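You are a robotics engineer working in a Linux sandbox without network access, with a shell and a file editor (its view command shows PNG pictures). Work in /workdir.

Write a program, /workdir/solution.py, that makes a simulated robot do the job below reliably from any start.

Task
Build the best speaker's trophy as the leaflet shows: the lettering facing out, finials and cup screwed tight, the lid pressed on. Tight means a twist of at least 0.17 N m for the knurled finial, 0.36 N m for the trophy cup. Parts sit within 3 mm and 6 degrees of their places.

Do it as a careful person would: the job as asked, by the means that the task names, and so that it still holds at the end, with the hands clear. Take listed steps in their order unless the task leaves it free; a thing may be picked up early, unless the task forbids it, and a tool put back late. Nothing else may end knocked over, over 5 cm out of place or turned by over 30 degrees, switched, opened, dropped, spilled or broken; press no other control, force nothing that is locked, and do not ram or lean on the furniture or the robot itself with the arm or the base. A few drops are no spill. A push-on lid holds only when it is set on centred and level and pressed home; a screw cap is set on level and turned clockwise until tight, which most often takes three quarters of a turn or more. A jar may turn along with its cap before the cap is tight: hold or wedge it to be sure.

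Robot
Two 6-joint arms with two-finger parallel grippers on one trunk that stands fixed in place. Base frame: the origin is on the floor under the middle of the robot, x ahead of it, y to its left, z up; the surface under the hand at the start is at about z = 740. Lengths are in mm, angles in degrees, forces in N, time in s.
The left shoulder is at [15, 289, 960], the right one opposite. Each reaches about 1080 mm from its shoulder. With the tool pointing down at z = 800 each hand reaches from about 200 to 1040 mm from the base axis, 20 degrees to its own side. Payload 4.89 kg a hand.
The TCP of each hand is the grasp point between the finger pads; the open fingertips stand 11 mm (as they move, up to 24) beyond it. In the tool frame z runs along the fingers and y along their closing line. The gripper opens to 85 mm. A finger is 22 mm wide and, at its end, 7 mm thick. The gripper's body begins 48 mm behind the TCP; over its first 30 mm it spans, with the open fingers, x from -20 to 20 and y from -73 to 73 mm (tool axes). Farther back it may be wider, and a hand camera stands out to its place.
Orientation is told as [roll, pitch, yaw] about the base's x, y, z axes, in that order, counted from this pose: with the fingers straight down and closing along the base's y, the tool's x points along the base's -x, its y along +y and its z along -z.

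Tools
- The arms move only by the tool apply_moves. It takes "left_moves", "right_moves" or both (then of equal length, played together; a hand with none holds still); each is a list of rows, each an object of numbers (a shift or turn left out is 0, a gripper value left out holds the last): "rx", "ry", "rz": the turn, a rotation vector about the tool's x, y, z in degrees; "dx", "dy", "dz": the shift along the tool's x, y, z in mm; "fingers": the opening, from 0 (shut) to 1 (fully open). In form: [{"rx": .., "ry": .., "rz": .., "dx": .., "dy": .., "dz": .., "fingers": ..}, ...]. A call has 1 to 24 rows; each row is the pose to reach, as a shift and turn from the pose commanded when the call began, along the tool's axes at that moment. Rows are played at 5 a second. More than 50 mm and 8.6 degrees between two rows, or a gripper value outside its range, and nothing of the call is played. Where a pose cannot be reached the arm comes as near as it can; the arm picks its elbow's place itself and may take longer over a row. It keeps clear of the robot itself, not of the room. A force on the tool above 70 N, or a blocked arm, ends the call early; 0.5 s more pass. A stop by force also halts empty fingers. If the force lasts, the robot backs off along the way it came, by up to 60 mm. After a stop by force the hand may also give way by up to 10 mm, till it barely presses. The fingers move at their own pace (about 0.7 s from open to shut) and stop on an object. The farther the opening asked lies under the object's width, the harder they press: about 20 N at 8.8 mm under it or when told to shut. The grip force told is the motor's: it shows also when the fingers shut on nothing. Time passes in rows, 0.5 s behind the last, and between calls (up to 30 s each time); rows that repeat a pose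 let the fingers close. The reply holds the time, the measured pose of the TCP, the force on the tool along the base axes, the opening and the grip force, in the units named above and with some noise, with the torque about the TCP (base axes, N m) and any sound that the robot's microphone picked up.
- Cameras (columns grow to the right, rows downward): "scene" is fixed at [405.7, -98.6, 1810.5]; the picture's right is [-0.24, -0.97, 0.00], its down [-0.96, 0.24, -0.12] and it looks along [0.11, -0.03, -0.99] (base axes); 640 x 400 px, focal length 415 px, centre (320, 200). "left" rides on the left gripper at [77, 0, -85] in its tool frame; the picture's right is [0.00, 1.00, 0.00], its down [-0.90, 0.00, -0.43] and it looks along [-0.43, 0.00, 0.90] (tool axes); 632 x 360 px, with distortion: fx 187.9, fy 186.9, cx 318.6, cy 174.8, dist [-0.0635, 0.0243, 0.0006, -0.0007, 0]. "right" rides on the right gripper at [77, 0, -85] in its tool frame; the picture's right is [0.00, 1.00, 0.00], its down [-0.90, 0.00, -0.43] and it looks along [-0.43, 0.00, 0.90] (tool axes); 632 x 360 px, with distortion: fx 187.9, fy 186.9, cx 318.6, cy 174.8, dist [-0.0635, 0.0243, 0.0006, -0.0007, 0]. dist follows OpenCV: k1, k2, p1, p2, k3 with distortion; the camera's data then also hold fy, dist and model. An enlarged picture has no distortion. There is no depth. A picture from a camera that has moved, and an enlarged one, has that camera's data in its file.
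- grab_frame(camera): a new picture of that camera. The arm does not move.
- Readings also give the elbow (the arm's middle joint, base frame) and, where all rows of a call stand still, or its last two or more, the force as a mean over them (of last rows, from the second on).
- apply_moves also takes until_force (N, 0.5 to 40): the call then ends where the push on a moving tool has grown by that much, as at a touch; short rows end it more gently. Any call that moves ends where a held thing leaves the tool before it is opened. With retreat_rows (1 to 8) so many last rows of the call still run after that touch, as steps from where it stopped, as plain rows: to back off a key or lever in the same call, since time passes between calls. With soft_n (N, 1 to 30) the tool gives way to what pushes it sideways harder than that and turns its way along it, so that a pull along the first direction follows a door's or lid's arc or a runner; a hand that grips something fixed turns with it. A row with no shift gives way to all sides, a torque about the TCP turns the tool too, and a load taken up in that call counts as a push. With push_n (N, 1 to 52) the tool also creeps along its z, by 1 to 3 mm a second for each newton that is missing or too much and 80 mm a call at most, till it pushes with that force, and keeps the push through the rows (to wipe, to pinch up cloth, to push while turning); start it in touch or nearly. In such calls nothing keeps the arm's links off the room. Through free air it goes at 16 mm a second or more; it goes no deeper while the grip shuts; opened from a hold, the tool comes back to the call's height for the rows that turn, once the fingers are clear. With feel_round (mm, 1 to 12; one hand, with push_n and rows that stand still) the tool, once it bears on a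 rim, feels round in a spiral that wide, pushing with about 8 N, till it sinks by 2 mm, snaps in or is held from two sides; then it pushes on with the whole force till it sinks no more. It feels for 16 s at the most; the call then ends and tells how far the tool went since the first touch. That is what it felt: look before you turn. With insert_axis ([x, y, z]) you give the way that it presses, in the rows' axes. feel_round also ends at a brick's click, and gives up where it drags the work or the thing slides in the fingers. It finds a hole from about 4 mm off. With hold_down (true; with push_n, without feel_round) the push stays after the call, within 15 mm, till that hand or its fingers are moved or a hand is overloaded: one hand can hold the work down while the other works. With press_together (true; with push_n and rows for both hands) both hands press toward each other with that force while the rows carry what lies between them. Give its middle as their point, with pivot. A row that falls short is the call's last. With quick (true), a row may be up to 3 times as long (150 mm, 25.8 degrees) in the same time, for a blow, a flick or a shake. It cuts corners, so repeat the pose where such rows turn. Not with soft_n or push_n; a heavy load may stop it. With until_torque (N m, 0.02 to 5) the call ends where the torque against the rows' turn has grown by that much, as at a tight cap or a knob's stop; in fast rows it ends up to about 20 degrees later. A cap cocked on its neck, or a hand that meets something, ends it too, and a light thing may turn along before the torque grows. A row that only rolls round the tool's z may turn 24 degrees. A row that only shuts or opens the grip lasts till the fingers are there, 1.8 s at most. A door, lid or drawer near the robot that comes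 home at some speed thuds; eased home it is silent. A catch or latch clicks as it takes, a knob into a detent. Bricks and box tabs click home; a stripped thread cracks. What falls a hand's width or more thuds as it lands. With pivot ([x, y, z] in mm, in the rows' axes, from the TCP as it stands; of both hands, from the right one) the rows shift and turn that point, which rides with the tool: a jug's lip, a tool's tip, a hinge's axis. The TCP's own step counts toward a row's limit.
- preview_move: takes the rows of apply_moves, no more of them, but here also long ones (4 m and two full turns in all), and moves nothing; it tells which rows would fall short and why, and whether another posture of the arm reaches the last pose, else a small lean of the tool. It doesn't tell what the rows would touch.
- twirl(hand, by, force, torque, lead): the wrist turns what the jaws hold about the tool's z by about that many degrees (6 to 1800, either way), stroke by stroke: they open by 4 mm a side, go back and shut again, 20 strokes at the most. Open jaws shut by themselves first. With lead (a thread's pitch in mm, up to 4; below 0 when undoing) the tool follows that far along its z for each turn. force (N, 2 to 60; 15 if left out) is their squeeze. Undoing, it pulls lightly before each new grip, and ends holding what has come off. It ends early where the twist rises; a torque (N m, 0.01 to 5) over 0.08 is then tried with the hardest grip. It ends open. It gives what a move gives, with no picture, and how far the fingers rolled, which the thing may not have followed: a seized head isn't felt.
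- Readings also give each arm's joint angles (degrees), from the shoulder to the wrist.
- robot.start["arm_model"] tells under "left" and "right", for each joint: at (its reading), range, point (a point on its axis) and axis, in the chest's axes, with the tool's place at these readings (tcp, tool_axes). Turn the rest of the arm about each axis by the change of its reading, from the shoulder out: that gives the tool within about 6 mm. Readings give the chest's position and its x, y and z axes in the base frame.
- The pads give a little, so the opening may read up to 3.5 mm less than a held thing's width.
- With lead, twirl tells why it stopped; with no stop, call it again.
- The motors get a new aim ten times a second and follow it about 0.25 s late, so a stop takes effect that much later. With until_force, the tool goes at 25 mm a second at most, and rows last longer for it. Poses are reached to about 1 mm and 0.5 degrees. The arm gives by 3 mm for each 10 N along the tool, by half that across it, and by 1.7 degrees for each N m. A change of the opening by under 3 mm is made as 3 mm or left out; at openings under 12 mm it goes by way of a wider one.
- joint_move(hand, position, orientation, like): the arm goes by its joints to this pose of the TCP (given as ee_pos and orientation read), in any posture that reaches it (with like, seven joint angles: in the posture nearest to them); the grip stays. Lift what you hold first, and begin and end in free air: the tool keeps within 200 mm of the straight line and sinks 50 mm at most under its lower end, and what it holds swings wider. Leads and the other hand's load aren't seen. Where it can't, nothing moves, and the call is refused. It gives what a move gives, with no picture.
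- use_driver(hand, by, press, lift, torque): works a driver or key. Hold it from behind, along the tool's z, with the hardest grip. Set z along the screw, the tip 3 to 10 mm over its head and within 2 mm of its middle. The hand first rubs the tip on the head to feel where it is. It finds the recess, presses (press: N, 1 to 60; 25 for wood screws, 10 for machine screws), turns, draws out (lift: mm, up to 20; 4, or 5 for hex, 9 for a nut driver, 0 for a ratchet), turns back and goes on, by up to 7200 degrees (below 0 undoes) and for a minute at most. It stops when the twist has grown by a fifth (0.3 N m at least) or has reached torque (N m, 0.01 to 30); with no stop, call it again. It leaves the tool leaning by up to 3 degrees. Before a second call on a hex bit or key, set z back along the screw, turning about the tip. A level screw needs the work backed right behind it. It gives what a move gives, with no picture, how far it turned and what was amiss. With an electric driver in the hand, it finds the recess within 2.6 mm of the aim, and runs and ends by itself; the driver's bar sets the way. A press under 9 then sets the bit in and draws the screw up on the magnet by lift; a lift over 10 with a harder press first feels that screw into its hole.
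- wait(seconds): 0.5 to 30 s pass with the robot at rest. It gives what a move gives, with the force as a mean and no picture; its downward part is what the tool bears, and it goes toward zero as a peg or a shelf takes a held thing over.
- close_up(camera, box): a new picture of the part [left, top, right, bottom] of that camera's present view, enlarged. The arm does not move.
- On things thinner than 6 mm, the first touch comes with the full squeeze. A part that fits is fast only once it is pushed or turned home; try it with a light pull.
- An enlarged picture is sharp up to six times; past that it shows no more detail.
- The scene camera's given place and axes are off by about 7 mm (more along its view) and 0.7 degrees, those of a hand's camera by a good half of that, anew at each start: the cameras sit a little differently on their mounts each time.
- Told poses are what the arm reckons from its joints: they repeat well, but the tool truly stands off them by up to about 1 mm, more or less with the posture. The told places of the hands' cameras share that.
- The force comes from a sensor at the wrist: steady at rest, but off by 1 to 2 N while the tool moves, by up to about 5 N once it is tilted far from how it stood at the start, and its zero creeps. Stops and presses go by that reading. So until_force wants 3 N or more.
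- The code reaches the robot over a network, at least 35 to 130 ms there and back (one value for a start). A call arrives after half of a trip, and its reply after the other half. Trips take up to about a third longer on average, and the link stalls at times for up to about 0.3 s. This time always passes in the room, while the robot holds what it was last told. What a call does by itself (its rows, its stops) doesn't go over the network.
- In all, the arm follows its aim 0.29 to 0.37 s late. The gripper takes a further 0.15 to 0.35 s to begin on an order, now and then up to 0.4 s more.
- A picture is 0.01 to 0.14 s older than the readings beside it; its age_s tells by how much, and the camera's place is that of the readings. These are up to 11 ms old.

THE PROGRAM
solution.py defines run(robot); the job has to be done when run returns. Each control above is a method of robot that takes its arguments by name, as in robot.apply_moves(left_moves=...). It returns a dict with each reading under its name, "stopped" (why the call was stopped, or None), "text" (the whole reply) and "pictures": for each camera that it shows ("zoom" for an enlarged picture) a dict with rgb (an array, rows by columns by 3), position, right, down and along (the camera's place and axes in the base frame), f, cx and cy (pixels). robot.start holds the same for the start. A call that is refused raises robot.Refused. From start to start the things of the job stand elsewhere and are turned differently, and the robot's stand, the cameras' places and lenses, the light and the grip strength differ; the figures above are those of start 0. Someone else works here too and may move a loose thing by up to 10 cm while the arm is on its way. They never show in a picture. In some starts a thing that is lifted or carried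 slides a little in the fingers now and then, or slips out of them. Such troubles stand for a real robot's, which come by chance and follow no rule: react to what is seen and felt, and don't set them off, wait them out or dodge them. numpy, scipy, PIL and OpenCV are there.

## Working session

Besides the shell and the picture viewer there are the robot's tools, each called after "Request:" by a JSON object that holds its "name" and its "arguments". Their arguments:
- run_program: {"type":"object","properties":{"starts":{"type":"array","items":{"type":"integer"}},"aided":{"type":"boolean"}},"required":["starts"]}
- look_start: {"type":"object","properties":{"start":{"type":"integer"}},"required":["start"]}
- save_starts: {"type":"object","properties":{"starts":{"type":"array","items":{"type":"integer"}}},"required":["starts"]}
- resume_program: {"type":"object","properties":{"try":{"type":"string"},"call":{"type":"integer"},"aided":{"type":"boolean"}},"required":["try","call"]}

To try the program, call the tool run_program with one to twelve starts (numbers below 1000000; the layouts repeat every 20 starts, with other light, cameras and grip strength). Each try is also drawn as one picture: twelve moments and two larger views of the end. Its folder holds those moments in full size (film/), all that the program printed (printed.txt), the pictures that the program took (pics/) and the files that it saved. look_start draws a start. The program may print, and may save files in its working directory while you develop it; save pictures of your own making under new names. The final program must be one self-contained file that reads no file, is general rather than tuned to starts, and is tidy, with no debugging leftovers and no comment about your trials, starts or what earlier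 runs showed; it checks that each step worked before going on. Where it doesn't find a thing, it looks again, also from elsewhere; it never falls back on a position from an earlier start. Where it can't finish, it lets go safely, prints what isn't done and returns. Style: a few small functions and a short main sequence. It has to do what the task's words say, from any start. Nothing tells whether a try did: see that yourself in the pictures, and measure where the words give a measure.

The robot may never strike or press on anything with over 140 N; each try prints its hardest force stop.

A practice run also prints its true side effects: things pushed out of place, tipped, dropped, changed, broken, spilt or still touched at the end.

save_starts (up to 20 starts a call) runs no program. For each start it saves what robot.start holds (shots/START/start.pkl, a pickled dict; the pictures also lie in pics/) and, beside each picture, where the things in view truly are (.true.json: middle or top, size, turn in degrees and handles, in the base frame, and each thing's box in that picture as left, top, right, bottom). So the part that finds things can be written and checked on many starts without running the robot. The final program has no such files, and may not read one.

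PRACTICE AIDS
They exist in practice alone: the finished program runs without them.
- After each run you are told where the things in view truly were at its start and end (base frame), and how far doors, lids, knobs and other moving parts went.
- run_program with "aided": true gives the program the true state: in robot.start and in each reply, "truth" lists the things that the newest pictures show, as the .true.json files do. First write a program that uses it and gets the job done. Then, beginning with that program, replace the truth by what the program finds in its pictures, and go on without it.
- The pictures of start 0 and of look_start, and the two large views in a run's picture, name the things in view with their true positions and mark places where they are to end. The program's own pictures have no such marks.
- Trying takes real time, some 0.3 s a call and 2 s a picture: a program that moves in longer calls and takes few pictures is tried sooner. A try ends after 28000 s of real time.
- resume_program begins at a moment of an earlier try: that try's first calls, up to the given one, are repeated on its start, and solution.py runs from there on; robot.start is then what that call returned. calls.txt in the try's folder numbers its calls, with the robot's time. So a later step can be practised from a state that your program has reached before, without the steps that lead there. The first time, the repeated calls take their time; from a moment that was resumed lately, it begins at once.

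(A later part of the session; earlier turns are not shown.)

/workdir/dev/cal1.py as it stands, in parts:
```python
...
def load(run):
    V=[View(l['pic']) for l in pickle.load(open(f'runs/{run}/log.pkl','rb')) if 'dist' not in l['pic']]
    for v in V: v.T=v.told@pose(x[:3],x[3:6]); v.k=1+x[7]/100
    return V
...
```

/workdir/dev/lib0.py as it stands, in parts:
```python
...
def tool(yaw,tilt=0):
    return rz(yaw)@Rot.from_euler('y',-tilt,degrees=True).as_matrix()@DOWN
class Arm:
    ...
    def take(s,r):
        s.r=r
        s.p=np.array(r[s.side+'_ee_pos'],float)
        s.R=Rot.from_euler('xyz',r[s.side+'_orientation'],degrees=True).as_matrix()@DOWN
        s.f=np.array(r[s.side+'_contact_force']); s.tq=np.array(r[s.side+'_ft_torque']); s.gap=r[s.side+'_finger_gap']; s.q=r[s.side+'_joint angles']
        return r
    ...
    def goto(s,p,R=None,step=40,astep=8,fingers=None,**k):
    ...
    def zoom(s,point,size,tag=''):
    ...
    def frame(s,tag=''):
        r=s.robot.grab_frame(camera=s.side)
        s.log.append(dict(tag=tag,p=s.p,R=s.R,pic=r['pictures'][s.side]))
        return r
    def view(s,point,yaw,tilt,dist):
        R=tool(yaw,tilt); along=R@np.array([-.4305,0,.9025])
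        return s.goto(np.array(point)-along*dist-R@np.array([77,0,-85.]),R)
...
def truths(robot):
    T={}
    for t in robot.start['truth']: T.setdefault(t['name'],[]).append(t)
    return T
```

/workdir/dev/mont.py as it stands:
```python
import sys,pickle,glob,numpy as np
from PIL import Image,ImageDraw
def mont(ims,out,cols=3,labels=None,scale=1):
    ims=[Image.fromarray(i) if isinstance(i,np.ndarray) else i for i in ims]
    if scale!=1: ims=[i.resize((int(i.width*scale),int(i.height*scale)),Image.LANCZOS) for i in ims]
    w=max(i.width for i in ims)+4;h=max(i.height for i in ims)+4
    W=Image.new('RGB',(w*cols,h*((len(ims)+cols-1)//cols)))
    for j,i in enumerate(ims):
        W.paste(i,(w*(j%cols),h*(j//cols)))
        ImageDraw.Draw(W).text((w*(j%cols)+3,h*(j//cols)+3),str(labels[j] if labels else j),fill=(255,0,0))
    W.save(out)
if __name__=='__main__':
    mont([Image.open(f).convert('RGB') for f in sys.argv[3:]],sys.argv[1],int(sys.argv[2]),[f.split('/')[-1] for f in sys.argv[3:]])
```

View /workdir/tmp/a.png

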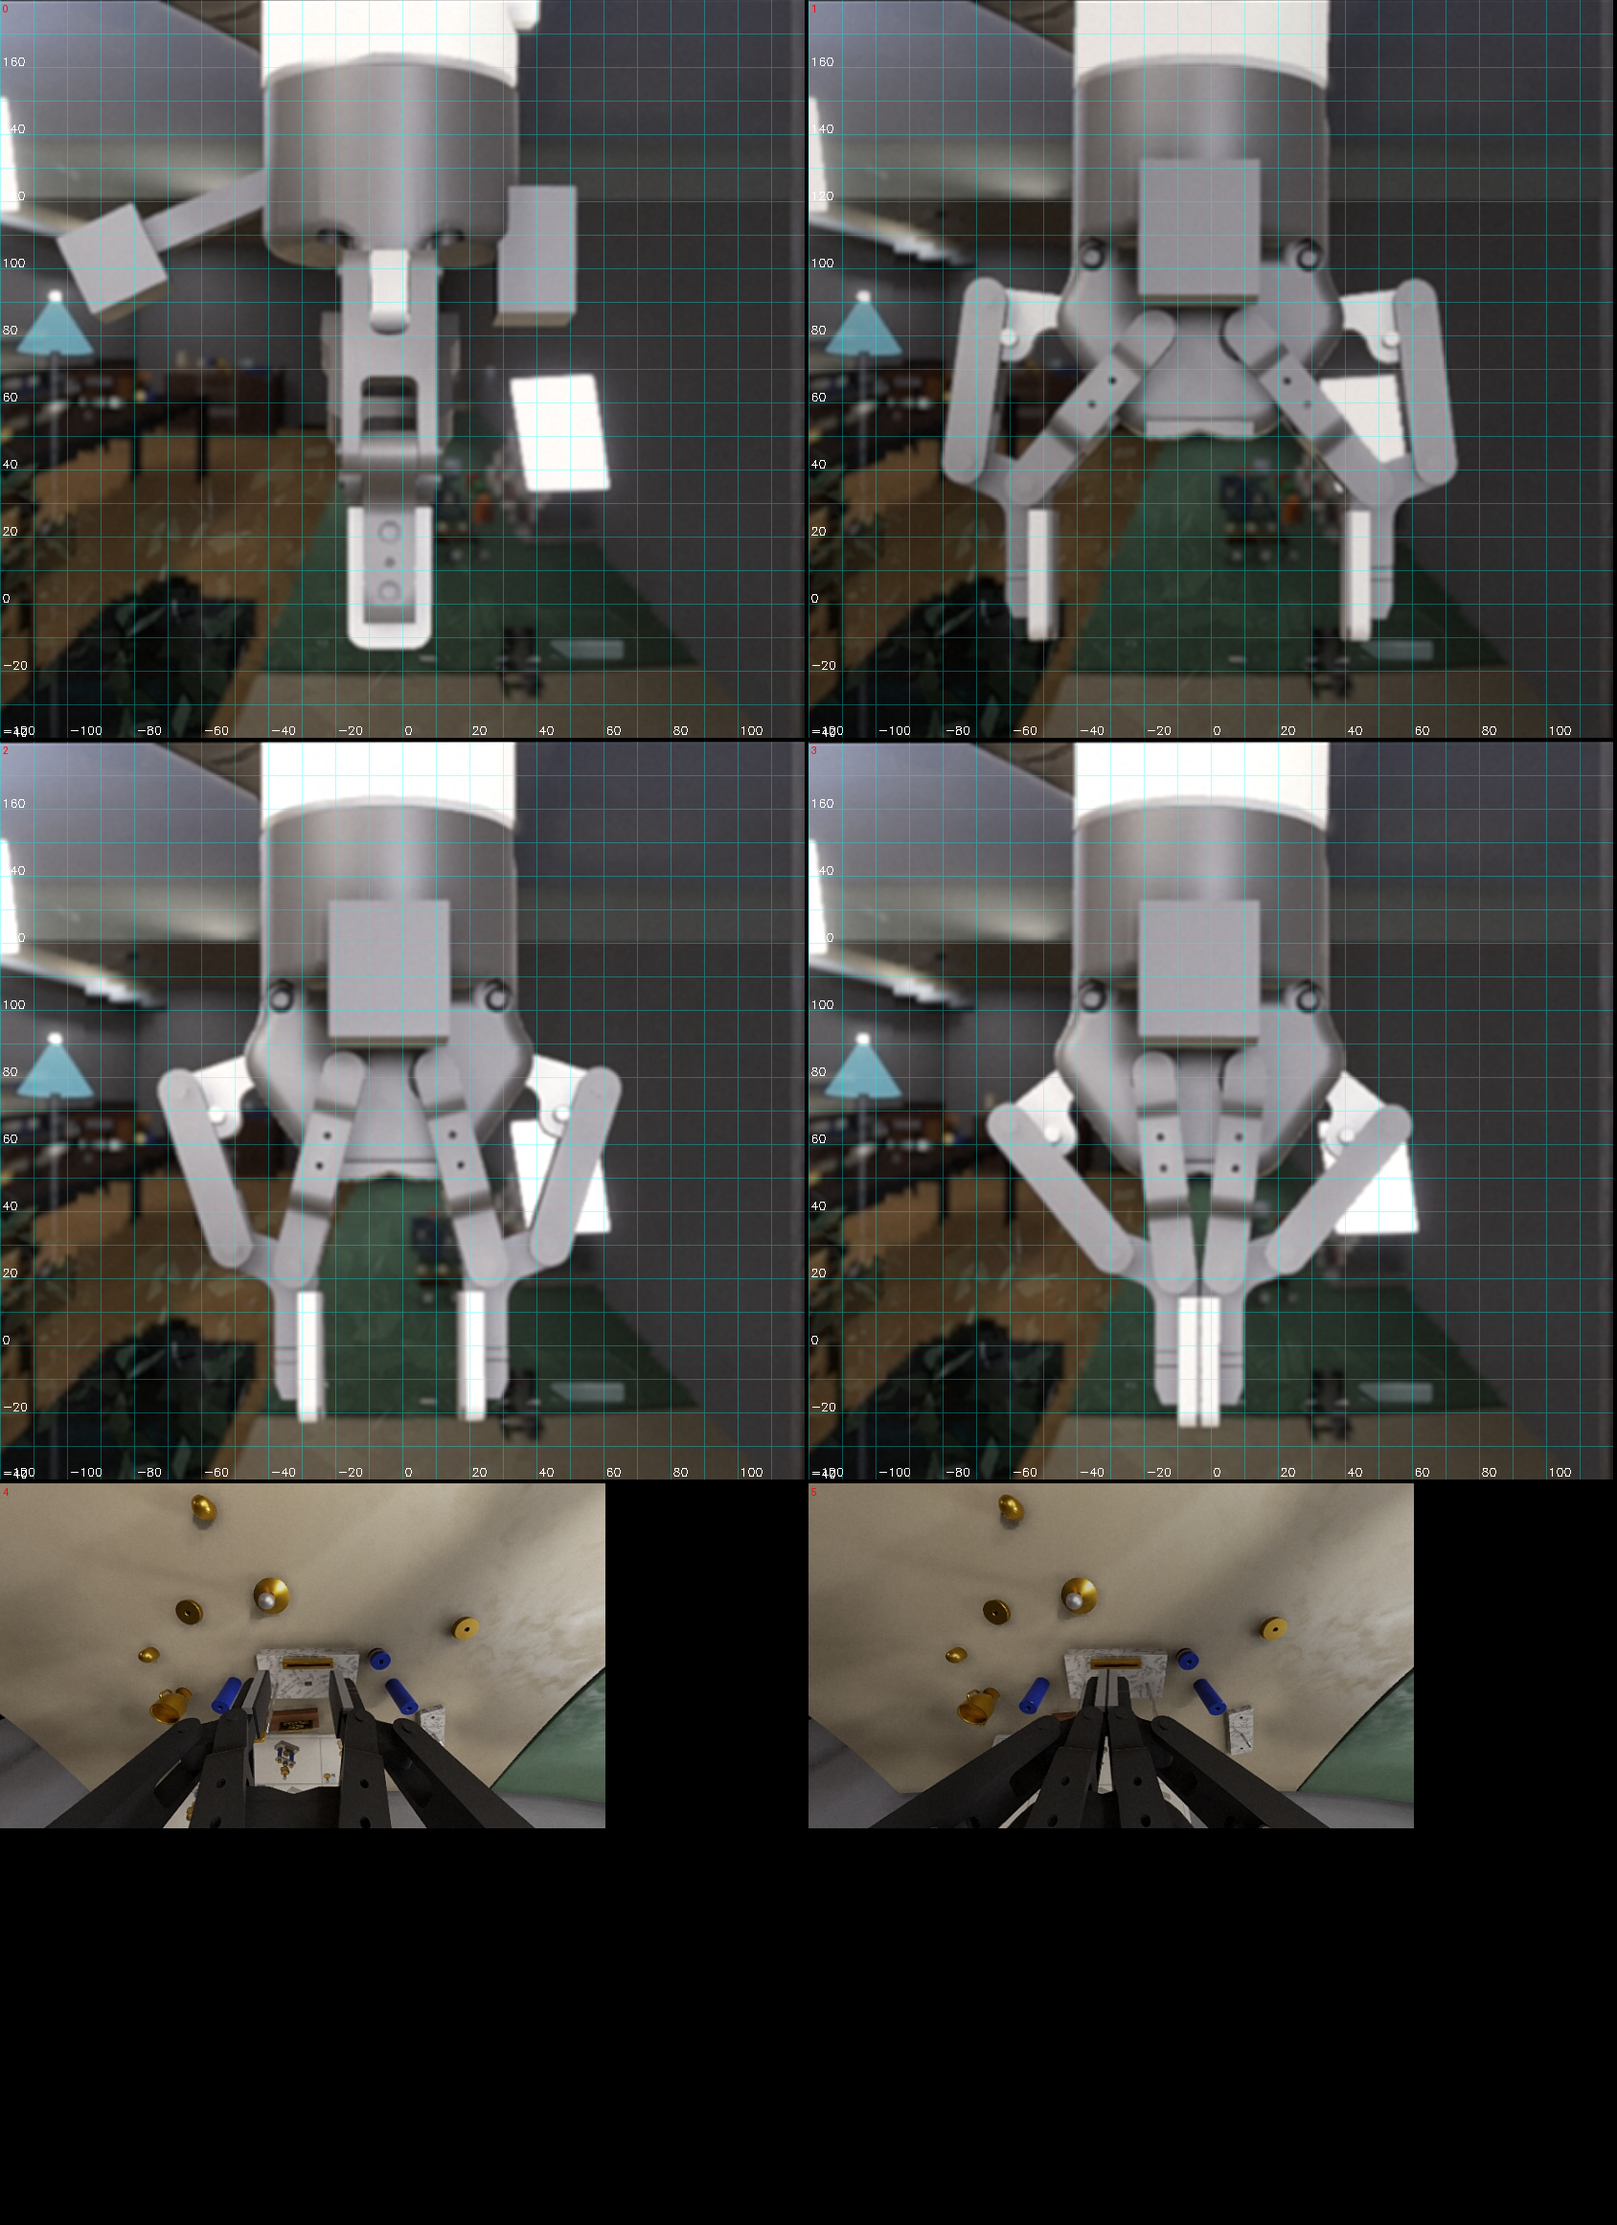

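```bash
cd /workdir; cat dev/lib0.py > solution.py; cat >> solution.py <<'E'
def run(robot):
    T=truths(robot)
    L=Arm(robot,'left'); A=Arm(robot,'right')
    L.goto([380,470,1100],tool(0))
    A.goto([465,-120,1200],tool(0,5))
    r=robot.close_up(camera='right',box=[128,0,508,214]); A.log.append(dict(tag='survey',pic=r['pictures']['zoom'],truth=r['truth']))
    A.frame('wide')
    b=np.array(T['trophy base'][0]['centre']); b[2]=790
    for yaw,tilt,dist in [(-110,0,270),(-55,-25,270),(0,20,310),(0,-30,270),(65,15,310),(130,0,270)]:
        r=A.view(b,yaw,tilt,dist) if yaw!=-110 else A.view(b,yaw,tilt,dist); A.take(robot.wait(seconds=.5))
        A.zoom(b,330,'cal')
    pickle.dump(dict(log=A.log,truth=robot.start['truth']),open('log.pkl','wb'))
E
```

```text
(no output)
```

Request:
{"name": "run_program", "arguments": {"starts": [20,21,22,23,24,25,26,27,28,29,30,31], "aided": true}}

```text
start 20: the program ran to its end; ended at 31 s after 22 calls; force stops 0; side effects: none; picture: runs/006_start20/film.png
truly, at the start (base frame, mm): trophy base middle [630.0, -146.0, 806.0], turned -80.0 degrees; engraved plate middle [754.0, -150.0, 761.0], turned -85.0 degrees; speech bubble middle [761.0, -232.0, 771.0], turned -85.0 degrees; column foot middle [454.0, -45.0, 745.0], turned 59.0 degrees; trophy column middle [458.0, 41.0, 774.0], turned 145.0 degrees; column foot middle [471.0, -154.0, 745.0], turned 67.0 degrees; trophy column middle [591.0, 126.0, 774.0], turned 146.0 degrees; marble shelf middle [721.0, 67.0, 762.0], turned 122.0 degrees; short riser middle [650.0, -294.0, 751.0], turned -70.0 degrees; knurled finial middle [678.0, -384.0, 753.0], turned -76.0 degrees; knurled finial middle [499.0, -414.0, 753.0], turned 44.0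 degrees; trophy cup middle [624.0, -507.0, 769.0], turned -18.0 degrees; trophy lid middle [562.0, -312.0, 769.0], turned 46.0 degrees; plate holder middle [757.0, -182.0, 748.0], turned -85.0 degrees
truly, at the end (base frame, mm): trophy base middle [630.0, -146.0, 806.0], turned -80.0 degrees; engraved plate middle [754.0, -150.0, 761.0], turned -85.0 degrees; speech bubble middle [761.0, -232.0, 771.0], turned -85.0 degrees; column foot middle [454.0, -45.0, 745.0], turned 59.0 degrees; trophy column middle [458.0, 41.0, 774.0], turned 145.0 degrees; column foot middle [471.0, -154.0, 745.0], turned 67.0 degrees; trophy column middle [591.0, 126.0, 774.0], turned 146.0 degrees; marble shelf middle [721.0, 67.0, 762.0], turned 122.0 degrees; short riser middle [650.0, -294.0, 751.0], turned -70.0 degrees; knurled finial middle [678.0, -384.0, 753.0], turned -76.0 degrees; knurled finial middle [499.0, -414.0, 753.0], turned 44.0 degrees; trophy cup middle [624.0, -507.0, 769.0], turned -18.0 degrees; trophy lid middle [562.0, -312.0, 769.0], turned 46.0 degrees; plate holder middle [757.0, -182.0, 748.0], turned -85.0 degrees; leaflet middle [917.0, -184.0, 873.0], turned -95.0 degrees

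start 21: the program ran to its end; ended at 31 s after 22 calls; force stops 0; side effects: none; picture: runs/006_start21/film.png
truly, at the start (base frame, mm): trophy base middle [555.0, -111.0, 806.0], turned 117.0 degrees; engraved plate middle [677.0, -71.0, 761.0], turned -85.0 degrees; speech bubble middle [684.0, -152.0, 771.0], turned -85.0 degrees; column foot middle [467.0, 105.0, 745.0], turned -85.0 degrees; trophy column middle [422.0, 2.0, 774.0], turned 146.0 degrees; column foot middle [568.0, 73.0, 745.0], turned -77.0 degrees; trophy column middle [430.0, -229.0, 774.0], turned -8.0 degrees; marble shelf middle [722.0, 74.0, 762.0], turned -92.0 degrees; short riser middle [595.0, -325.0, 751.0], turned 54.0 degrees; knurled finial middle [540.0, -382.0, 753.0], turned -16.0 degrees; knurled finial middle [702.0, -242.0, 753.0], turned 84.0 degrees; trophy cup middle [356.0, -151.0, 769.0], turned 160.0 degrees; trophy lid middle [664.0, -307.0, 769.0], turned -176.0 degrees; plate holder middle [680.0, -102.0, 748.0], turned -85.0 degrees; leaflet middle [875.0, -77.0, 873.0], turned -92.0 degrees
truly, at the end (base frame, mm): trophy base middle [555.0, -111.0, 806.0], turned 117.0 degrees; engraved plate middle [677.0, -71.0, 761.0], turned -85.0 degrees; speech bubble middle [684.0, -152.0, 771.0], turned -85.0 degrees; column foot middle [467.0, 105.0, 745.0], turned -85.0 degrees; trophy column middle [422.0, 2.0, 774.0], turned 146.0 degrees; column foot middle [568.0, 73.0, 745.0], turned -77.0 degrees; trophy column middle [430.0, -229.0, 774.0], turned -8.0 degrees; marble shelf middle [722.0, 74.0, 762.0], turned -92.0 degrees; short riser middle [595.0, -325.0, 751.0], turned 54.0 degrees; knurled finial middle [540.0, -382.0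, 753.0], turned -16.0 degrees; knurled finial middle [702.0, -242.0, 753.0], turned 84.0 degrees; trophy cup middle [356.0, -151.0, 769.0], turned 160.0 degrees; trophy lid middle [664.0, -307.0, 769.0], turned -176.0 degrees; plate holder middle [680.0, -102.0, 748.0], turned -85.0 degrees; leaflet middle [875.0, -77.0, 873.0], turned -92.0 degrees

start 22: the program ran to its end; ended at 30 s after 22 calls; force stops 0; side effects: none; picture: runs/006_start22/film.png
truly, at the start (base frame, mm): trophy base middle [457.0, -81.0, 806.0], turned -3.0 degrees; engraved plate middle [647.0, -78.0, 761.0], turned -87.0 degrees; speech bubble middle [651.0, -160.0, 771.0], turned -87.0 degrees; column foot middle [434.0, -173.0, 745.0], turned -15.0 degrees; trophy column middle [337.0, 60.0, 774.0], turned -169.0 degrees; column foot middle [582.0, -236.0, 745.0], turned 8.0 degrees; trophy column middle [502.0, 22.0, 774.0], turned 163.0 degrees; marble shelf middle [653.0, 44.0, 762.0], turned 11.0 degrees; short riser middle [468.0, -270.0, 751.0], turned 169.0 degrees; knurled finial middle [641.0, -236.0, 753.0], turned 133.0 degrees; knurled finial middle [354.0, -227.0, 753.0], turned -177.0 degrees; trophy cup middle [569.0, -318.0, 769.0], turned -159.0 degrees; trophy lid middle [612.0, -418.0, 769.0], turned -135.0 degrees; plate holder middle [648.0, -110.0, 748.0], turned -87.0 degrees; leaflet middle [863.0, -83.0, 873.0], turned -95.0 degrees
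truly, at the end (base frame, mm): trophy base middle [457.0, -81.0, 806.0], turned -3.0 degrees; engraved plate middle [647.0, -78.0, 761.0], turned -87.0 degrees; speech bubble middle [651.0, -160.0, 771.0], turned -87.0 degrees; column foot middle [434.0, -173.0, 745.0], turned -15.0 degrees; trophy column middle [337.0, 60.0, 774.0], turned -169.0 degrees; column foot middle [582.0, -236.0, 745.0], turned 8.0 degrees; trophy column middle [502.0, 22.0, 774.0], turned 163.0 degrees; marble shelf middle [653.0, 44.0, 762.0], turned 11.0 degrees; short riser middle [468.0, -270.0, 751.0], turned 169.0 degrees; knurled finial middle [641.0, -236.0, 753.0], turned 133.0 degrees; knurled finial middle [354.0, -227.0, 753.0], turned -177.0 degrees; trophy cup middle [569.0, -318.0, 769.0], turned -159.0 degrees; trophy lid middle [612.0, -418.0, 769.0], turned -135.0 degrees; plate holder middle [648.0, -110.0, 748.0], turned -87.0 degrees; leaflet middle [863.0, -83.0, 873.0], turned -95.0 degrees

start 23: the program ran to its end; ended at 29 s after 22 calls; force stops 0; side effects: none; picture: runs/006_start23/film.png
truly, at the start (base frame, mm): trophy base middle [569.0, -177.0, 806.0], turned 85.0 degrees; engraved plate middle [689.0, -124.0, 761.0], turned -93.0 degrees; speech bubble middle [685.0, -206.0, 771.0], turned -93.0 degrees; column foot middle [625.0, 180.0, 745.0], turned 143.0 degrees; trophy column middle [698.0, -25.0, 774.0], turned -24.0 degrees; column foot middle [529.0, 56.0, 745.0], turned 108.0 degrees; trophy column middle [636.0, 86.0, 774.0], turned -48.0 degrees; marble shelf middle [351.0, -18.0, 762.0], turned -98.0 degrees; short riser middle [466.0, -239.0, 751.0], turned -1.0 degrees; knurled finial middle [404.0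, -307.0, 753.0], turned -61.0 degrees; knurled finial middle [431.0, 42.0, 753.0], turned 101.0 degrees; trophy cup middle [618.0, -330.0, 769.0], turned 162.0 degrees; trophy lid middle [334.0, -269.0, 769.0], turned -82.0 degrees; plate holder middle [688.0, -156.0, 748.0], turned -93.0 degrees
truly, at the end (base frame, mm): trophy base middle [569.0, -177.0, 806.0], turned 85.0 degrees; engraved plate middle [689.0, -124.0, 761.0], turned -93.0 degrees; speech bubble middle [685.0, -206.0, 771.0], turned -93.0 degrees; column foot middle [625.0, 180.0, 745.0], turned 143.0 degrees; trophy column middle [698.0, -25.0, 774.0], turned -24.0 degrees; column foot middle [529.0, 56.0, 745.0], turned 108.0 degrees; trophy column middle [636.0, 86.0, 774.0], turned -48.0 degrees; marble shelf middle [351.0, -18.0, 762.0], turned -98.0 degrees; short riser middle [466.0, -239.0, 751.0], turned -1.0 degrees; knurled finial middle [404.0, -307.0, 753.0], turned -61.0 degrees; knurled finial middle [431.0, 42.0, 753.0], turned 101.0 degrees; trophy cup middle [618.0, -330.0, 769.0], turned 162.0 degrees; trophy lid middle [334.0, -269.0, 769.0], turned -82.0 degrees; plate holder middle [688.0, -156.0, 748.0], turned -93.0 degrees; leaflet middle [872.0, -107.0, 873.0], turned -90.0 degrees

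start 24: the program ran to its end; ended at 30 s after 22 calls; force stops 0; side effects: none; picture: runs/006_start24/film.png
truly, at the start (base frame, mm): trophy base middle [494.0, -102.0, 806.0], turned -163.0 degrees; engraved plate middle [681.0, -35.0, 761.0], turned -92.0 degrees; speech bubble middle [678.0, -117.0, 771.0], turned -92.0 degrees; column foot middle [611.0, 17.0, 745.0], turned -173.0 degrees; trophy column middle [514.0, 92.0, 774.0], turned 107.0 degrees; column foot middle [491.0, 156.0, 745.0], turned 59.0 degrees; trophy column middle [383.0, 54.0, 774.0], turned 79.0 degrees; marble shelf middle [636.0, 91.0, 762.0], turned 0.0 degrees; short riser middle [538.0, -218.0, 751.0], turned 24.0 degrees; knurled finial middle [445.0, -325.0, 753.0], turned -105.0 degrees; knurled finial middle [568.0, -331.0, 753.0], turned -174.0 degrees; trophy cup middle [743.0, -404.0, 769.0], turned -177.0 degrees; trophy lid middle [655.0, -261.0, 769.0], turned -72.0 degrees; plate holder middle [679.0, -67.0, 748.0], turned -92.0 degrees; leaflet middle [855.0, -42.0, 873.0], turned -87.0 degrees
truly, at the end (base frame, mm): trophy base middle [494.0, -102.0, 806.0], turned -163.0 degrees; engraved plate middle [681.0, -35.0, 761.0], turned -92.0 degrees; speech bubble middle [678.0, -117.0, 771.0], turned -92.0 degrees; column foot middle [611.0, 17.0, 745.0], turned -173.0 degrees; trophy column middle [514.0, 92.0, 774.0], turned 107.0 degrees; column foot middle [491.0, 156.0, 745.0], turned 59.0 degrees; trophy column middle [383.0, 54.0, 774.0], turned 79.0 degrees; marble shelf middle [636.0, 91.0, 762.0], turned 0.0 degrees; short riser middle [538.0, -218.0, 751.0], turned 24.0 degrees; knurled finial middle [445.0, -325.0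, 753.0], turned -105.0 degrees; knurled finial middle [568.0, -331.0, 753.0], turned -174.0 degrees; trophy cup middle [743.0, -404.0, 769.0], turned -177.0 degrees; trophy lid middle [655.0, -261.0, 769.0], turned -72.0 degrees; plate holder middle [679.0, -67.0, 748.0], turned -92.0 degrees; leaflet middle [855.0, -42.0, 873.0], turned -87.0 degrees

start 25: the program ran to its end; ended at 30 s after 22 calls; force stops 0; side effects: none; picture: runs/006_start25/film.png
truly, at the start (base frame, mm): trophy base middle [514.0, -181.0, 806.0], turned -162.0 degrees; engraved plate middle [685.0, -214.0, 761.0], turned -74.0 degrees; speech bubble middle [708.0, -293.0, 771.0], turned -74.0 degrees; column foot middle [470.0, -340.0, 745.0], turned -85.0 degrees; trophy column middle [413.0, -37.0, 774.0], turned 27.0 degrees; column foot middle [637.0, 21.0, 745.0], turned 82.0 degrees; trophy column middle [441.0, 74.0, 774.0], turned -83.0 degrees; marble shelf middle [708.0, -35.0, 762.0], turned -89.0 degrees; short riser middle [414.0, -421.0, 751.0], turned -31.0 degrees; knurled finial middle [618.0, -290.0, 753.0], turned 5.0 degrees; knurled finial middle [328.0, -389.0, 753.0], turned 155.0 degrees; trophy cup middle [556.0, -427.0, 769.0], turned 126.0 degrees; trophy lid middle [664.0, -473.0, 769.0], turned 50.0 degrees; plate holder middle [694.0, -245.0, 748.0], turned -74.0 degrees; leaflet middle [878.0, -185.0, 873.0], turned -92.0 degrees
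truly, at the end (base frame, mm): trophy base middle [514.0, -181.0, 806.0], turned -162.0 degrees; engraved plate middle [685.0, -214.0, 761.0], turned -74.0 degrees; speech bubble middle [708.0, -293.0, 771.0], turned -74.0 degrees; column foot middle [470.0, -340.0, 745.0], turned -85.0 degrees; trophy column middle [413.0, -37.0, 774.0], turned 27.0 degrees; column foot middle [637.0, 21.0, 745.0], turned 82.0 degrees; trophy column middle [441.0, 74.0, 774.0], turned -83.0 degrees; marble shelf middle [708.0, -35.0, 762.0], turned -89.0 degrees; short riser middle [414.0, -421.0, 751.0], turned -31.0 degrees; knurled finial middle [618.0, -290.0, 753.0], turned 5.0 degrees; knurled finial middle [328.0, -389.0, 753.0], turned 155.0 degrees; trophy cup middle [556.0, -427.0, 769.0], turned 126.0 degrees; trophy lid middle [664.0, -473.0, 769.0], turned 50.0 degrees; plate holder middle [694.0, -245.0, 748.0], turned -74.0 degrees; leaflet middle [878.0, -185.0, 873.0], turned -92.0 degrees; lamp reflector middle [513.0, 663.0, 748.0], turned 180.0 degrees

start 26: the program ran to its end; ended at 30 s after 22 calls; force stops 0; side effects: none; picture: runs/006_start26/film.png
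truly, at the start (base frame, mm): trophy base middle [558.0, -92.0, 806.0], turned -89.0 degrees; engraved plate middle [679.0, -116.0, 761.0], turned -84.0 degrees; speech bubble middle [688.0, -197.0, 771.0], turned -84.0 degrees; column foot middle [446.0, -285.0, 745.0], turned 122.0 degrees; trophy column middle [590.0, -237.0, 774.0], turned 125.0 degrees; column foot middle [472.0, 177.0, 745.0], turned -123.0 degrees; trophy column middle [593.0, 78.0, 774.0], turned 179.0 degrees; marble shelf middle [725.0, 199.0, 762.0], turned -161.0 degrees; short riser middle [528.0, 34.0, 751.0], turned 3.0 degrees; knurled finial middle [309.0, -227.0, 753.0], turned 125.0 degrees; knurled finial middle [523.0, -379.0, 753.0], turned -108.0 degrees; trophy cup middle [617.0, -348.0, 769.0], turned -179.0 degrees; trophy lid middle [422.0, -149.0, 769.0], turned 104.0 degrees; plate holder middle [682.0, -147.0, 748.0], turned -84.0 degrees; leaflet middle [829.0, -161.0, 873.0], turned -89.0 degrees
truly, at the end (base frame, mm): trophy base middle [558.0, -92.0, 806.0], turned -89.0 degrees; engraved plate middle [679.0, -116.0, 761.0], turned -84.0 degrees; speech bubble middle [688.0, -197.0, 771.0], turned -84.0 degrees; column foot middle [446.0, -285.0, 745.0], turned 122.0 degrees; trophy column middle [590.0, -237.0, 774.0], turned 125.0 degrees; column foot middle [472.0, 177.0, 745.0], turned -123.0 degrees; trophy column middle [593.0, 78.0, 774.0], turned 179.0 degrees; marble shelf middle [725.0, 199.0, 762.0], turned -161.0 degrees; short riser middle [528.0, 34.0, 751.0], turned 3.0 degrees; knurled finial middle [309.0, -227.0, 753.0], turned 125.0 degrees; knurled finial middle [523.0, -379.0, 753.0], turned -108.0 degrees; trophy cup middle [617.0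, -348.0, 769.0], turned -179.0 degrees; trophy lid middle [422.0, -149.0, 769.0], turned 104.0 degrees; plate holder middle [682.0, -147.0, 748.0], turned -84.0 degrees; leaflet middle [829.0, -161.0, 873.0], turned -89.0 degrees

start 27: the program ran to its end; ended at 31 s after 22 calls; force stops 0; side effects: none; picture: runs/006_start27/film.png
truly, at the start (base frame, mm): trophy base middle [594.0, -109.0, 806.0], turned -87.0 degrees; engraved plate middle [705.0, -102.0, 761.0], turned -79.0 degrees; speech bubble middle [720.0, -183.0, 771.0], turned -79.0 degrees; column foot middle [412.0, -6.0, 745.0], turned -149.0 degrees; trophy column middle [409.0, -305.0, 774.0], turned -72.0 degrees; column foot middle [355.0, 101.0, 745.0], turned 19.0 degrees; trophy column middle [337.0, 22.0, 774.0], turned 80.0 degrees; marble shelf middle [582.0, 146.0, 762.0], turned -149.0 degrees; short riser middle [462.0, -181.0, 751.0], turned -17.0 degrees; knurled finial middle [733.0, -361.0, 753.0], turned -26.0 degrees; knurled finial middle [458.0, -417.0, 753.0], turned -173.0 degrees; trophy cup middle [562.0, -271.0, 769.0], turned -142.0 degrees; trophy lid middle [676.0, -269.0, 769.0], turned -87.0 degrees; plate holder middle [711.0, -133.0, 748.0], turned -79.0 degrees; leaflet middle [873.0, -85.0, 873.0], turned -87.0 degrees
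truly, at the end (base frame, mm): trophy base middle [594.0, -109.0, 806.0], turned -87.0 degrees; engraved plate middle [705.0, -102.0, 761.0], turned -79.0 degrees; speech bubble middle [720.0, -183.0, 771.0], turned -79.0 degrees; column foot middle [412.0, -6.0, 745.0], turned -149.0 degrees; trophy column middle [409.0, -305.0, 774.0], turned -72.0 degrees; column foot middle [355.0, 101.0, 745.0], turned 19.0 degrees; trophy column middle [337.0, 22.0, 774.0], turned 80.0 degrees; marble shelf middle [582.0, 146.0, 762.0], turned -149.0 degrees; short riser middle [462.0, -181.0, 751.0], turned -17.0 degrees; knurled finial middle [733.0, -361.0, 753.0], turned -26.0 degrees; knurled finial middle [458.0, -417.0, 753.0], turned -173.0 degrees; trophy cup middle [562.0, -271.0, 769.0], turned -142.0 degrees; trophy lid middle [676.0, -269.0, 769.0], turned -87.0 degrees; plate holder middle [711.0, -133.0, 748.0], turned -79.0 degrees; leaflet middle [873.0, -85.0, 873.0], turned -87.0 degrees

start 28: the program ran to its end; ended at 29 s after 22 calls; force stops 0; side effects: none; picture: runs/006_start28/film.png
truly, at the start (base frame, mm): trophy base middle [551.0, -167.0, 806.0], turned 86.0 degrees; engraved plate middle [698.0, -126.0, 761.0], turned -100.0 degrees; speech bubble middle [683.0, -206.0, 771.0], turned -100.0 degrees; column foot middle [389.0, -66.0, 745.0], turned -150.0 degrees; trophy column middle [402.0, 25.0, 774.0], turned 8.0 degrees; column foot middle [486.0, 6.0, 745.0], turned 164.0 degrees; trophy column middle [456.0, -234.0, 774.0], turned 136.0 degrees; marble shelf middle [651.0, 78.0, 762.0], turned -121.0 degrees; short riser middle [515.0, -381.0, 751.0], turned -143.0 degrees; knurled finial middle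 [459.0, -121.0, 753.0], turned -87.0 degrees; knurled finial middle [544.0, -304.0, 753.0], turned -1.0 degrees; trophy cup middle [686.0, -385.0, 769.0], turned 90.0 degrees; trophy lid middle [387.0, -366.0, 769.0], turned 128.0 degrees; plate holder middle [692.0, -157.0, 748.0], turned -100.0 degrees; leaflet middle [861.0, -130.0, 873.0], turned -90.0 degrees
truly, at the end (base frame, mm): trophy base middle [551.0, -167.0, 806.0], turned 86.0 degrees; engraved plate middle [698.0, -126.0, 761.0], turned -100.0 degrees; speech bubble middle [683.0, -206.0, 771.0], turned -100.0 degrees; column foot middle [389.0, -66.0, 745.0], turned -150.0 degrees; trophy column middle [402.0, 25.0, 774.0], turned 8.0 degrees; column foot middle [486.0, 6.0, 745.0], turned 164.0 degrees; trophy column middle [456.0, -234.0, 774.0], turned 136.0 degrees; marble shelf middle [651.0, 78.0, 762.0], turned -121.0 degrees; short riser middle [515.0, -381.0, 751.0], turned -143.0 degrees; knurled finial middle [459.0, -121.0, 753.0], turned -87.0 degrees; knurled finial middle [544.0, -304.0, 753.0], turned -1.0 degrees; trophy cup middle [686.0, -385.0, 769.0], turned 90.0 degrees; trophy lid middle [387.0, -366.0, 769.0], turned 128.0 degrees; plate holder middle [692.0, -157.0, 748.0], turned -100.0 degrees; leaflet middle [861.0, -130.0, 873.0], turned -90.0 degrees; lamp reflector middle [513.0, 713.0, 748.0], turned -180.0 degrees

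start 29: the program ran to its end; ended at 31 s after 22 calls; force stops 0; side effects: none; picture: runs/006_start29/film.png
truly, at the start (base frame, mm): trophy base middle [434.0, -168.0, 806.0], turned -178.0 degrees; engraved plate middle [704.0, 3.0, 761.0], turned -96.0 degrees; speech bubble middle [696.0, -79.0, 771.0], turned -96.0 degrees; column foot middle [470.0, 110.0, 745.0], turned -177.0 degrees; trophy column middle [521.0, 20.0, 774.0], turned -143.0 degrees; column foot middle [425.0, 191.0, 745.0], turned -167.0 degrees; trophy column middle [436.0, 40.0, 774.0], turned 22.0 degrees; marble shelf middle [646.0, 159.0, 762.0], turned 77.0 degrees; short riser middle [613.0, -161.0, 751.0], turned 17.0 degrees; knurled finial middle [437.0, -298.0, 753.0], turned -159.0 degrees; knurled finial middle [730.0, -197.0, 753.0], turned -63.0 degrees; trophy cup middle [467.0, -368.0, 769.0], turned -5.0 degrees; trophy lid middle [622.0, -245.0, 769.0], turned -153.0 degrees; plate holder middle [701.0, -29.0, 748.0], turned -96.0 degrees; leaflet middle [878.0, -179.0, 873.0], turned -88.0 degrees
truly, at the end (base frame, mm): trophy base middle [434.0, -168.0, 806.0], turned -178.0 degrees; engraved plate middle [704.0, 3.0, 761.0], turned -96.0 degrees; speech bubble middle [696.0, -79.0, 771.0], turned -96.0 degrees; column foot middle [470.0, 110.0, 745.0], turned -177.0 degrees; trophy column middle [521.0, 20.0, 774.0], turned -143.0 degrees; column foot middle [425.0, 191.0, 745.0], turned -167.0 degrees; trophy column middle [436.0, 40.0, 774.0], turned 22.0 degrees; marble shelf middle [646.0, 159.0, 762.0], turned 77.0 degrees; short riser middle [613.0, -161.0, 751.0], turned 17.0 degrees; knurled finial middle [437.0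, -298.0, 753.0], turned -159.0 degrees; knurled finial middle [730.0, -197.0, 753.0], turned -63.0 degrees; trophy cup middle [467.0, -368.0, 769.0], turned -5.0 degrees; trophy lid middle [622.0, -245.0, 769.0], turned -153.0 degrees; plate holder middle [701.0, -29.0, 748.0], turned -96.0 degrees; leaflet middle [878.0, -179.0, 873.0], turned -88.0 degrees

start 30: the program ran to its end; ended at 32 s after 22 calls; force stops 0; side effects: none; picture: runs/006_start30/film.png
truly, at the start (base frame, mm): trophy base middle [404.0, -107.0, 806.0], turned -69.0 degrees; engraved plate middle [651.0, -187.0, 761.0], turned -99.0 degrees; speech bubble middle [637.0, -268.0, 771.0], turned -99.0 degrees; column foot middle [615.0, -52.0, 745.0], turned -84.0 degrees; trophy column middle [455.0, 109.0, 774.0], turned 82.0 degrees; column foot middle [640.0, 133.0, 745.0], turned -147.0 degrees; trophy column middle [619.0, 225.0, 774.0], turned -99.0 degrees; marble shelf middle [659.0, 52.0, 762.0], turned 180.0 degrees; short riser middle [530.0, -154.0, 751.0], turned -9.0 degrees; knurled finial middle [540.0, -376.0, 753.0], turned 163.0 degrees; knurled finial middle [547.0, -36.0, 753.0], turned 179.0 degrees; trophy cup middle [645.0, -398.0, 769.0], turned -80.0 degrees; trophy lid middle [510.0, -266.0, 769.0], turned -53.0 degrees; leaflet middle [867.0, -134.0, 873.0], turned -94.0 degrees; plate holder middle [645.0, -219.0, 748.0], turned -99.0 degrees
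truly, at the end (base frame, mm): trophy base middle [404.0, -107.0, 806.0], turned -69.0 degrees; engraved plate middle [651.0, -187.0, 761.0], turned -99.0 degrees; speech bubble middle [637.0, -268.0, 771.0], turned -99.0 degrees; column foot middle [615.0, -52.0, 745.0], turned -84.0 degrees; trophy column middle [455.0, 109.0, 774.0], turned 82.0 degrees; column foot middle [640.0, 133.0, 745.0], turned -147.0 degrees; trophy column middle [619.0, 225.0, 774.0], turned -99.0 degrees; marble shelf middle [659.0, 52.0, 762.0], turned 180.0 degrees; short riser middle [530.0, -154.0, 751.0], turned -9.0 degrees; knurled finial middle [540.0, -376.0, 753.0], turned 163.0 degrees; knurled finial middle [547.0, -36.0, 753.0], turned 179.0 degrees; trophy cup middle [645.0, -398.0, 769.0], turned -80.0 degrees; trophy lid middle [510.0, -266.0, 769.0], turned -53.0 degrees; plate holder middle [645.0, -219.0, 748.0], turned -99.0 degrees; leaflet middle [867.0, -134.0, 873.0], turned -94.0 degrees

start 31: the program ran to its end; ended at 30 s after 22 calls; force stops 0; side effects: none; picture: runs/006_start31/film.png
truly, at the start (base frame, mm): trophy base middle [593.0, -142.0, 806.0], turned -91.0 degrees; engraved plate middle [688.0, -61.0, 761.0], turned -85.0 degrees; speech bubble middle [695.0, -143.0, 771.0], turned -85.0 degrees; column foot middle [547.0, 33.0, 745.0], turned 14.0 degrees; trophy column middle [584.0, 185.0, 774.0], turned -1.0 degrees; column foot middle [576.0, 115.0, 745.0], turned 161.0 degrees; trophy column middle [728.0, 109.0, 774.0], turned 12.0 degrees; marble shelf middle [375.0, 29.0, 762.0], turned -108.0 degrees; short riser middle [483.0, -289.0, 751.0], turned 76.0 degrees; knurled finial middle [481.0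, -203.0, 753.0], turned 111.0 degrees; knurled finial middle [429.0, -309.0, 753.0], turned -5.0 degrees; trophy cup middle [573.0, -301.0, 769.0], turned 3.0 degrees; trophy lid middle [393.0, -235.0, 769.0], turned 80.0 degrees; plate holder middle [691.0, -93.0, 748.0], turned -85.0 degrees; leaflet middle [839.0, -136.0, 873.0], turned -90.0 degrees
truly, at the end (base frame, mm): trophy base middle [593.0, -142.0, 806.0], turned -91.0 degrees; engraved plate middle [688.0, -61.0, 761.0], turned -85.0 degrees; speech bubble middle [695.0, -143.0, 771.0], turned -85.0 degrees; column foot middle [547.0, 33.0, 745.0], turned 14.0 degrees; trophy column middle [584.0, 185.0, 774.0], turned -1.0 degrees; column foot middle [576.0, 115.0, 745.0], turned 161.0 degrees; trophy column middle [728.0, 109.0, 774.0], turned 12.0 degrees; marble shelf middle [375.0, 29.0, 762.0], turned -108.0 degrees; short riser middle [483.0, -289.0, 751.0], turned 76.0 degrees; knurled finial middle [481.0, -203.0, 753.0], turned 111.0 degrees; knurled finial middle [429.0, -309.0, 753.0], turned -5.0 degrees; trophy cup middle [573.0, -301.0, 769.0], turned 3.0 degrees; trophy lid middle [393.0, -235.0, 769.0], turned 80.0 degrees; plate holder middle [691.0, -93.0, 748.0], turned -85.0 degrees; leaflet middle [839.0, -136.0, 873.0], turned -90.0 degrees
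```

```bash
cd /workdir; python3 -c "
import sys;sys.path.insert(0,'dev')
from mont import *
D=[pickle.load(open(f'runs/006_start{i}/log.pkl','rb')) for i in range(20,32)]
mont([d['log'][0]['pic']['rgb'] for d in D],'tmp/a.png',3,list(range(20,32)))
"
```

```text
(no output)
```

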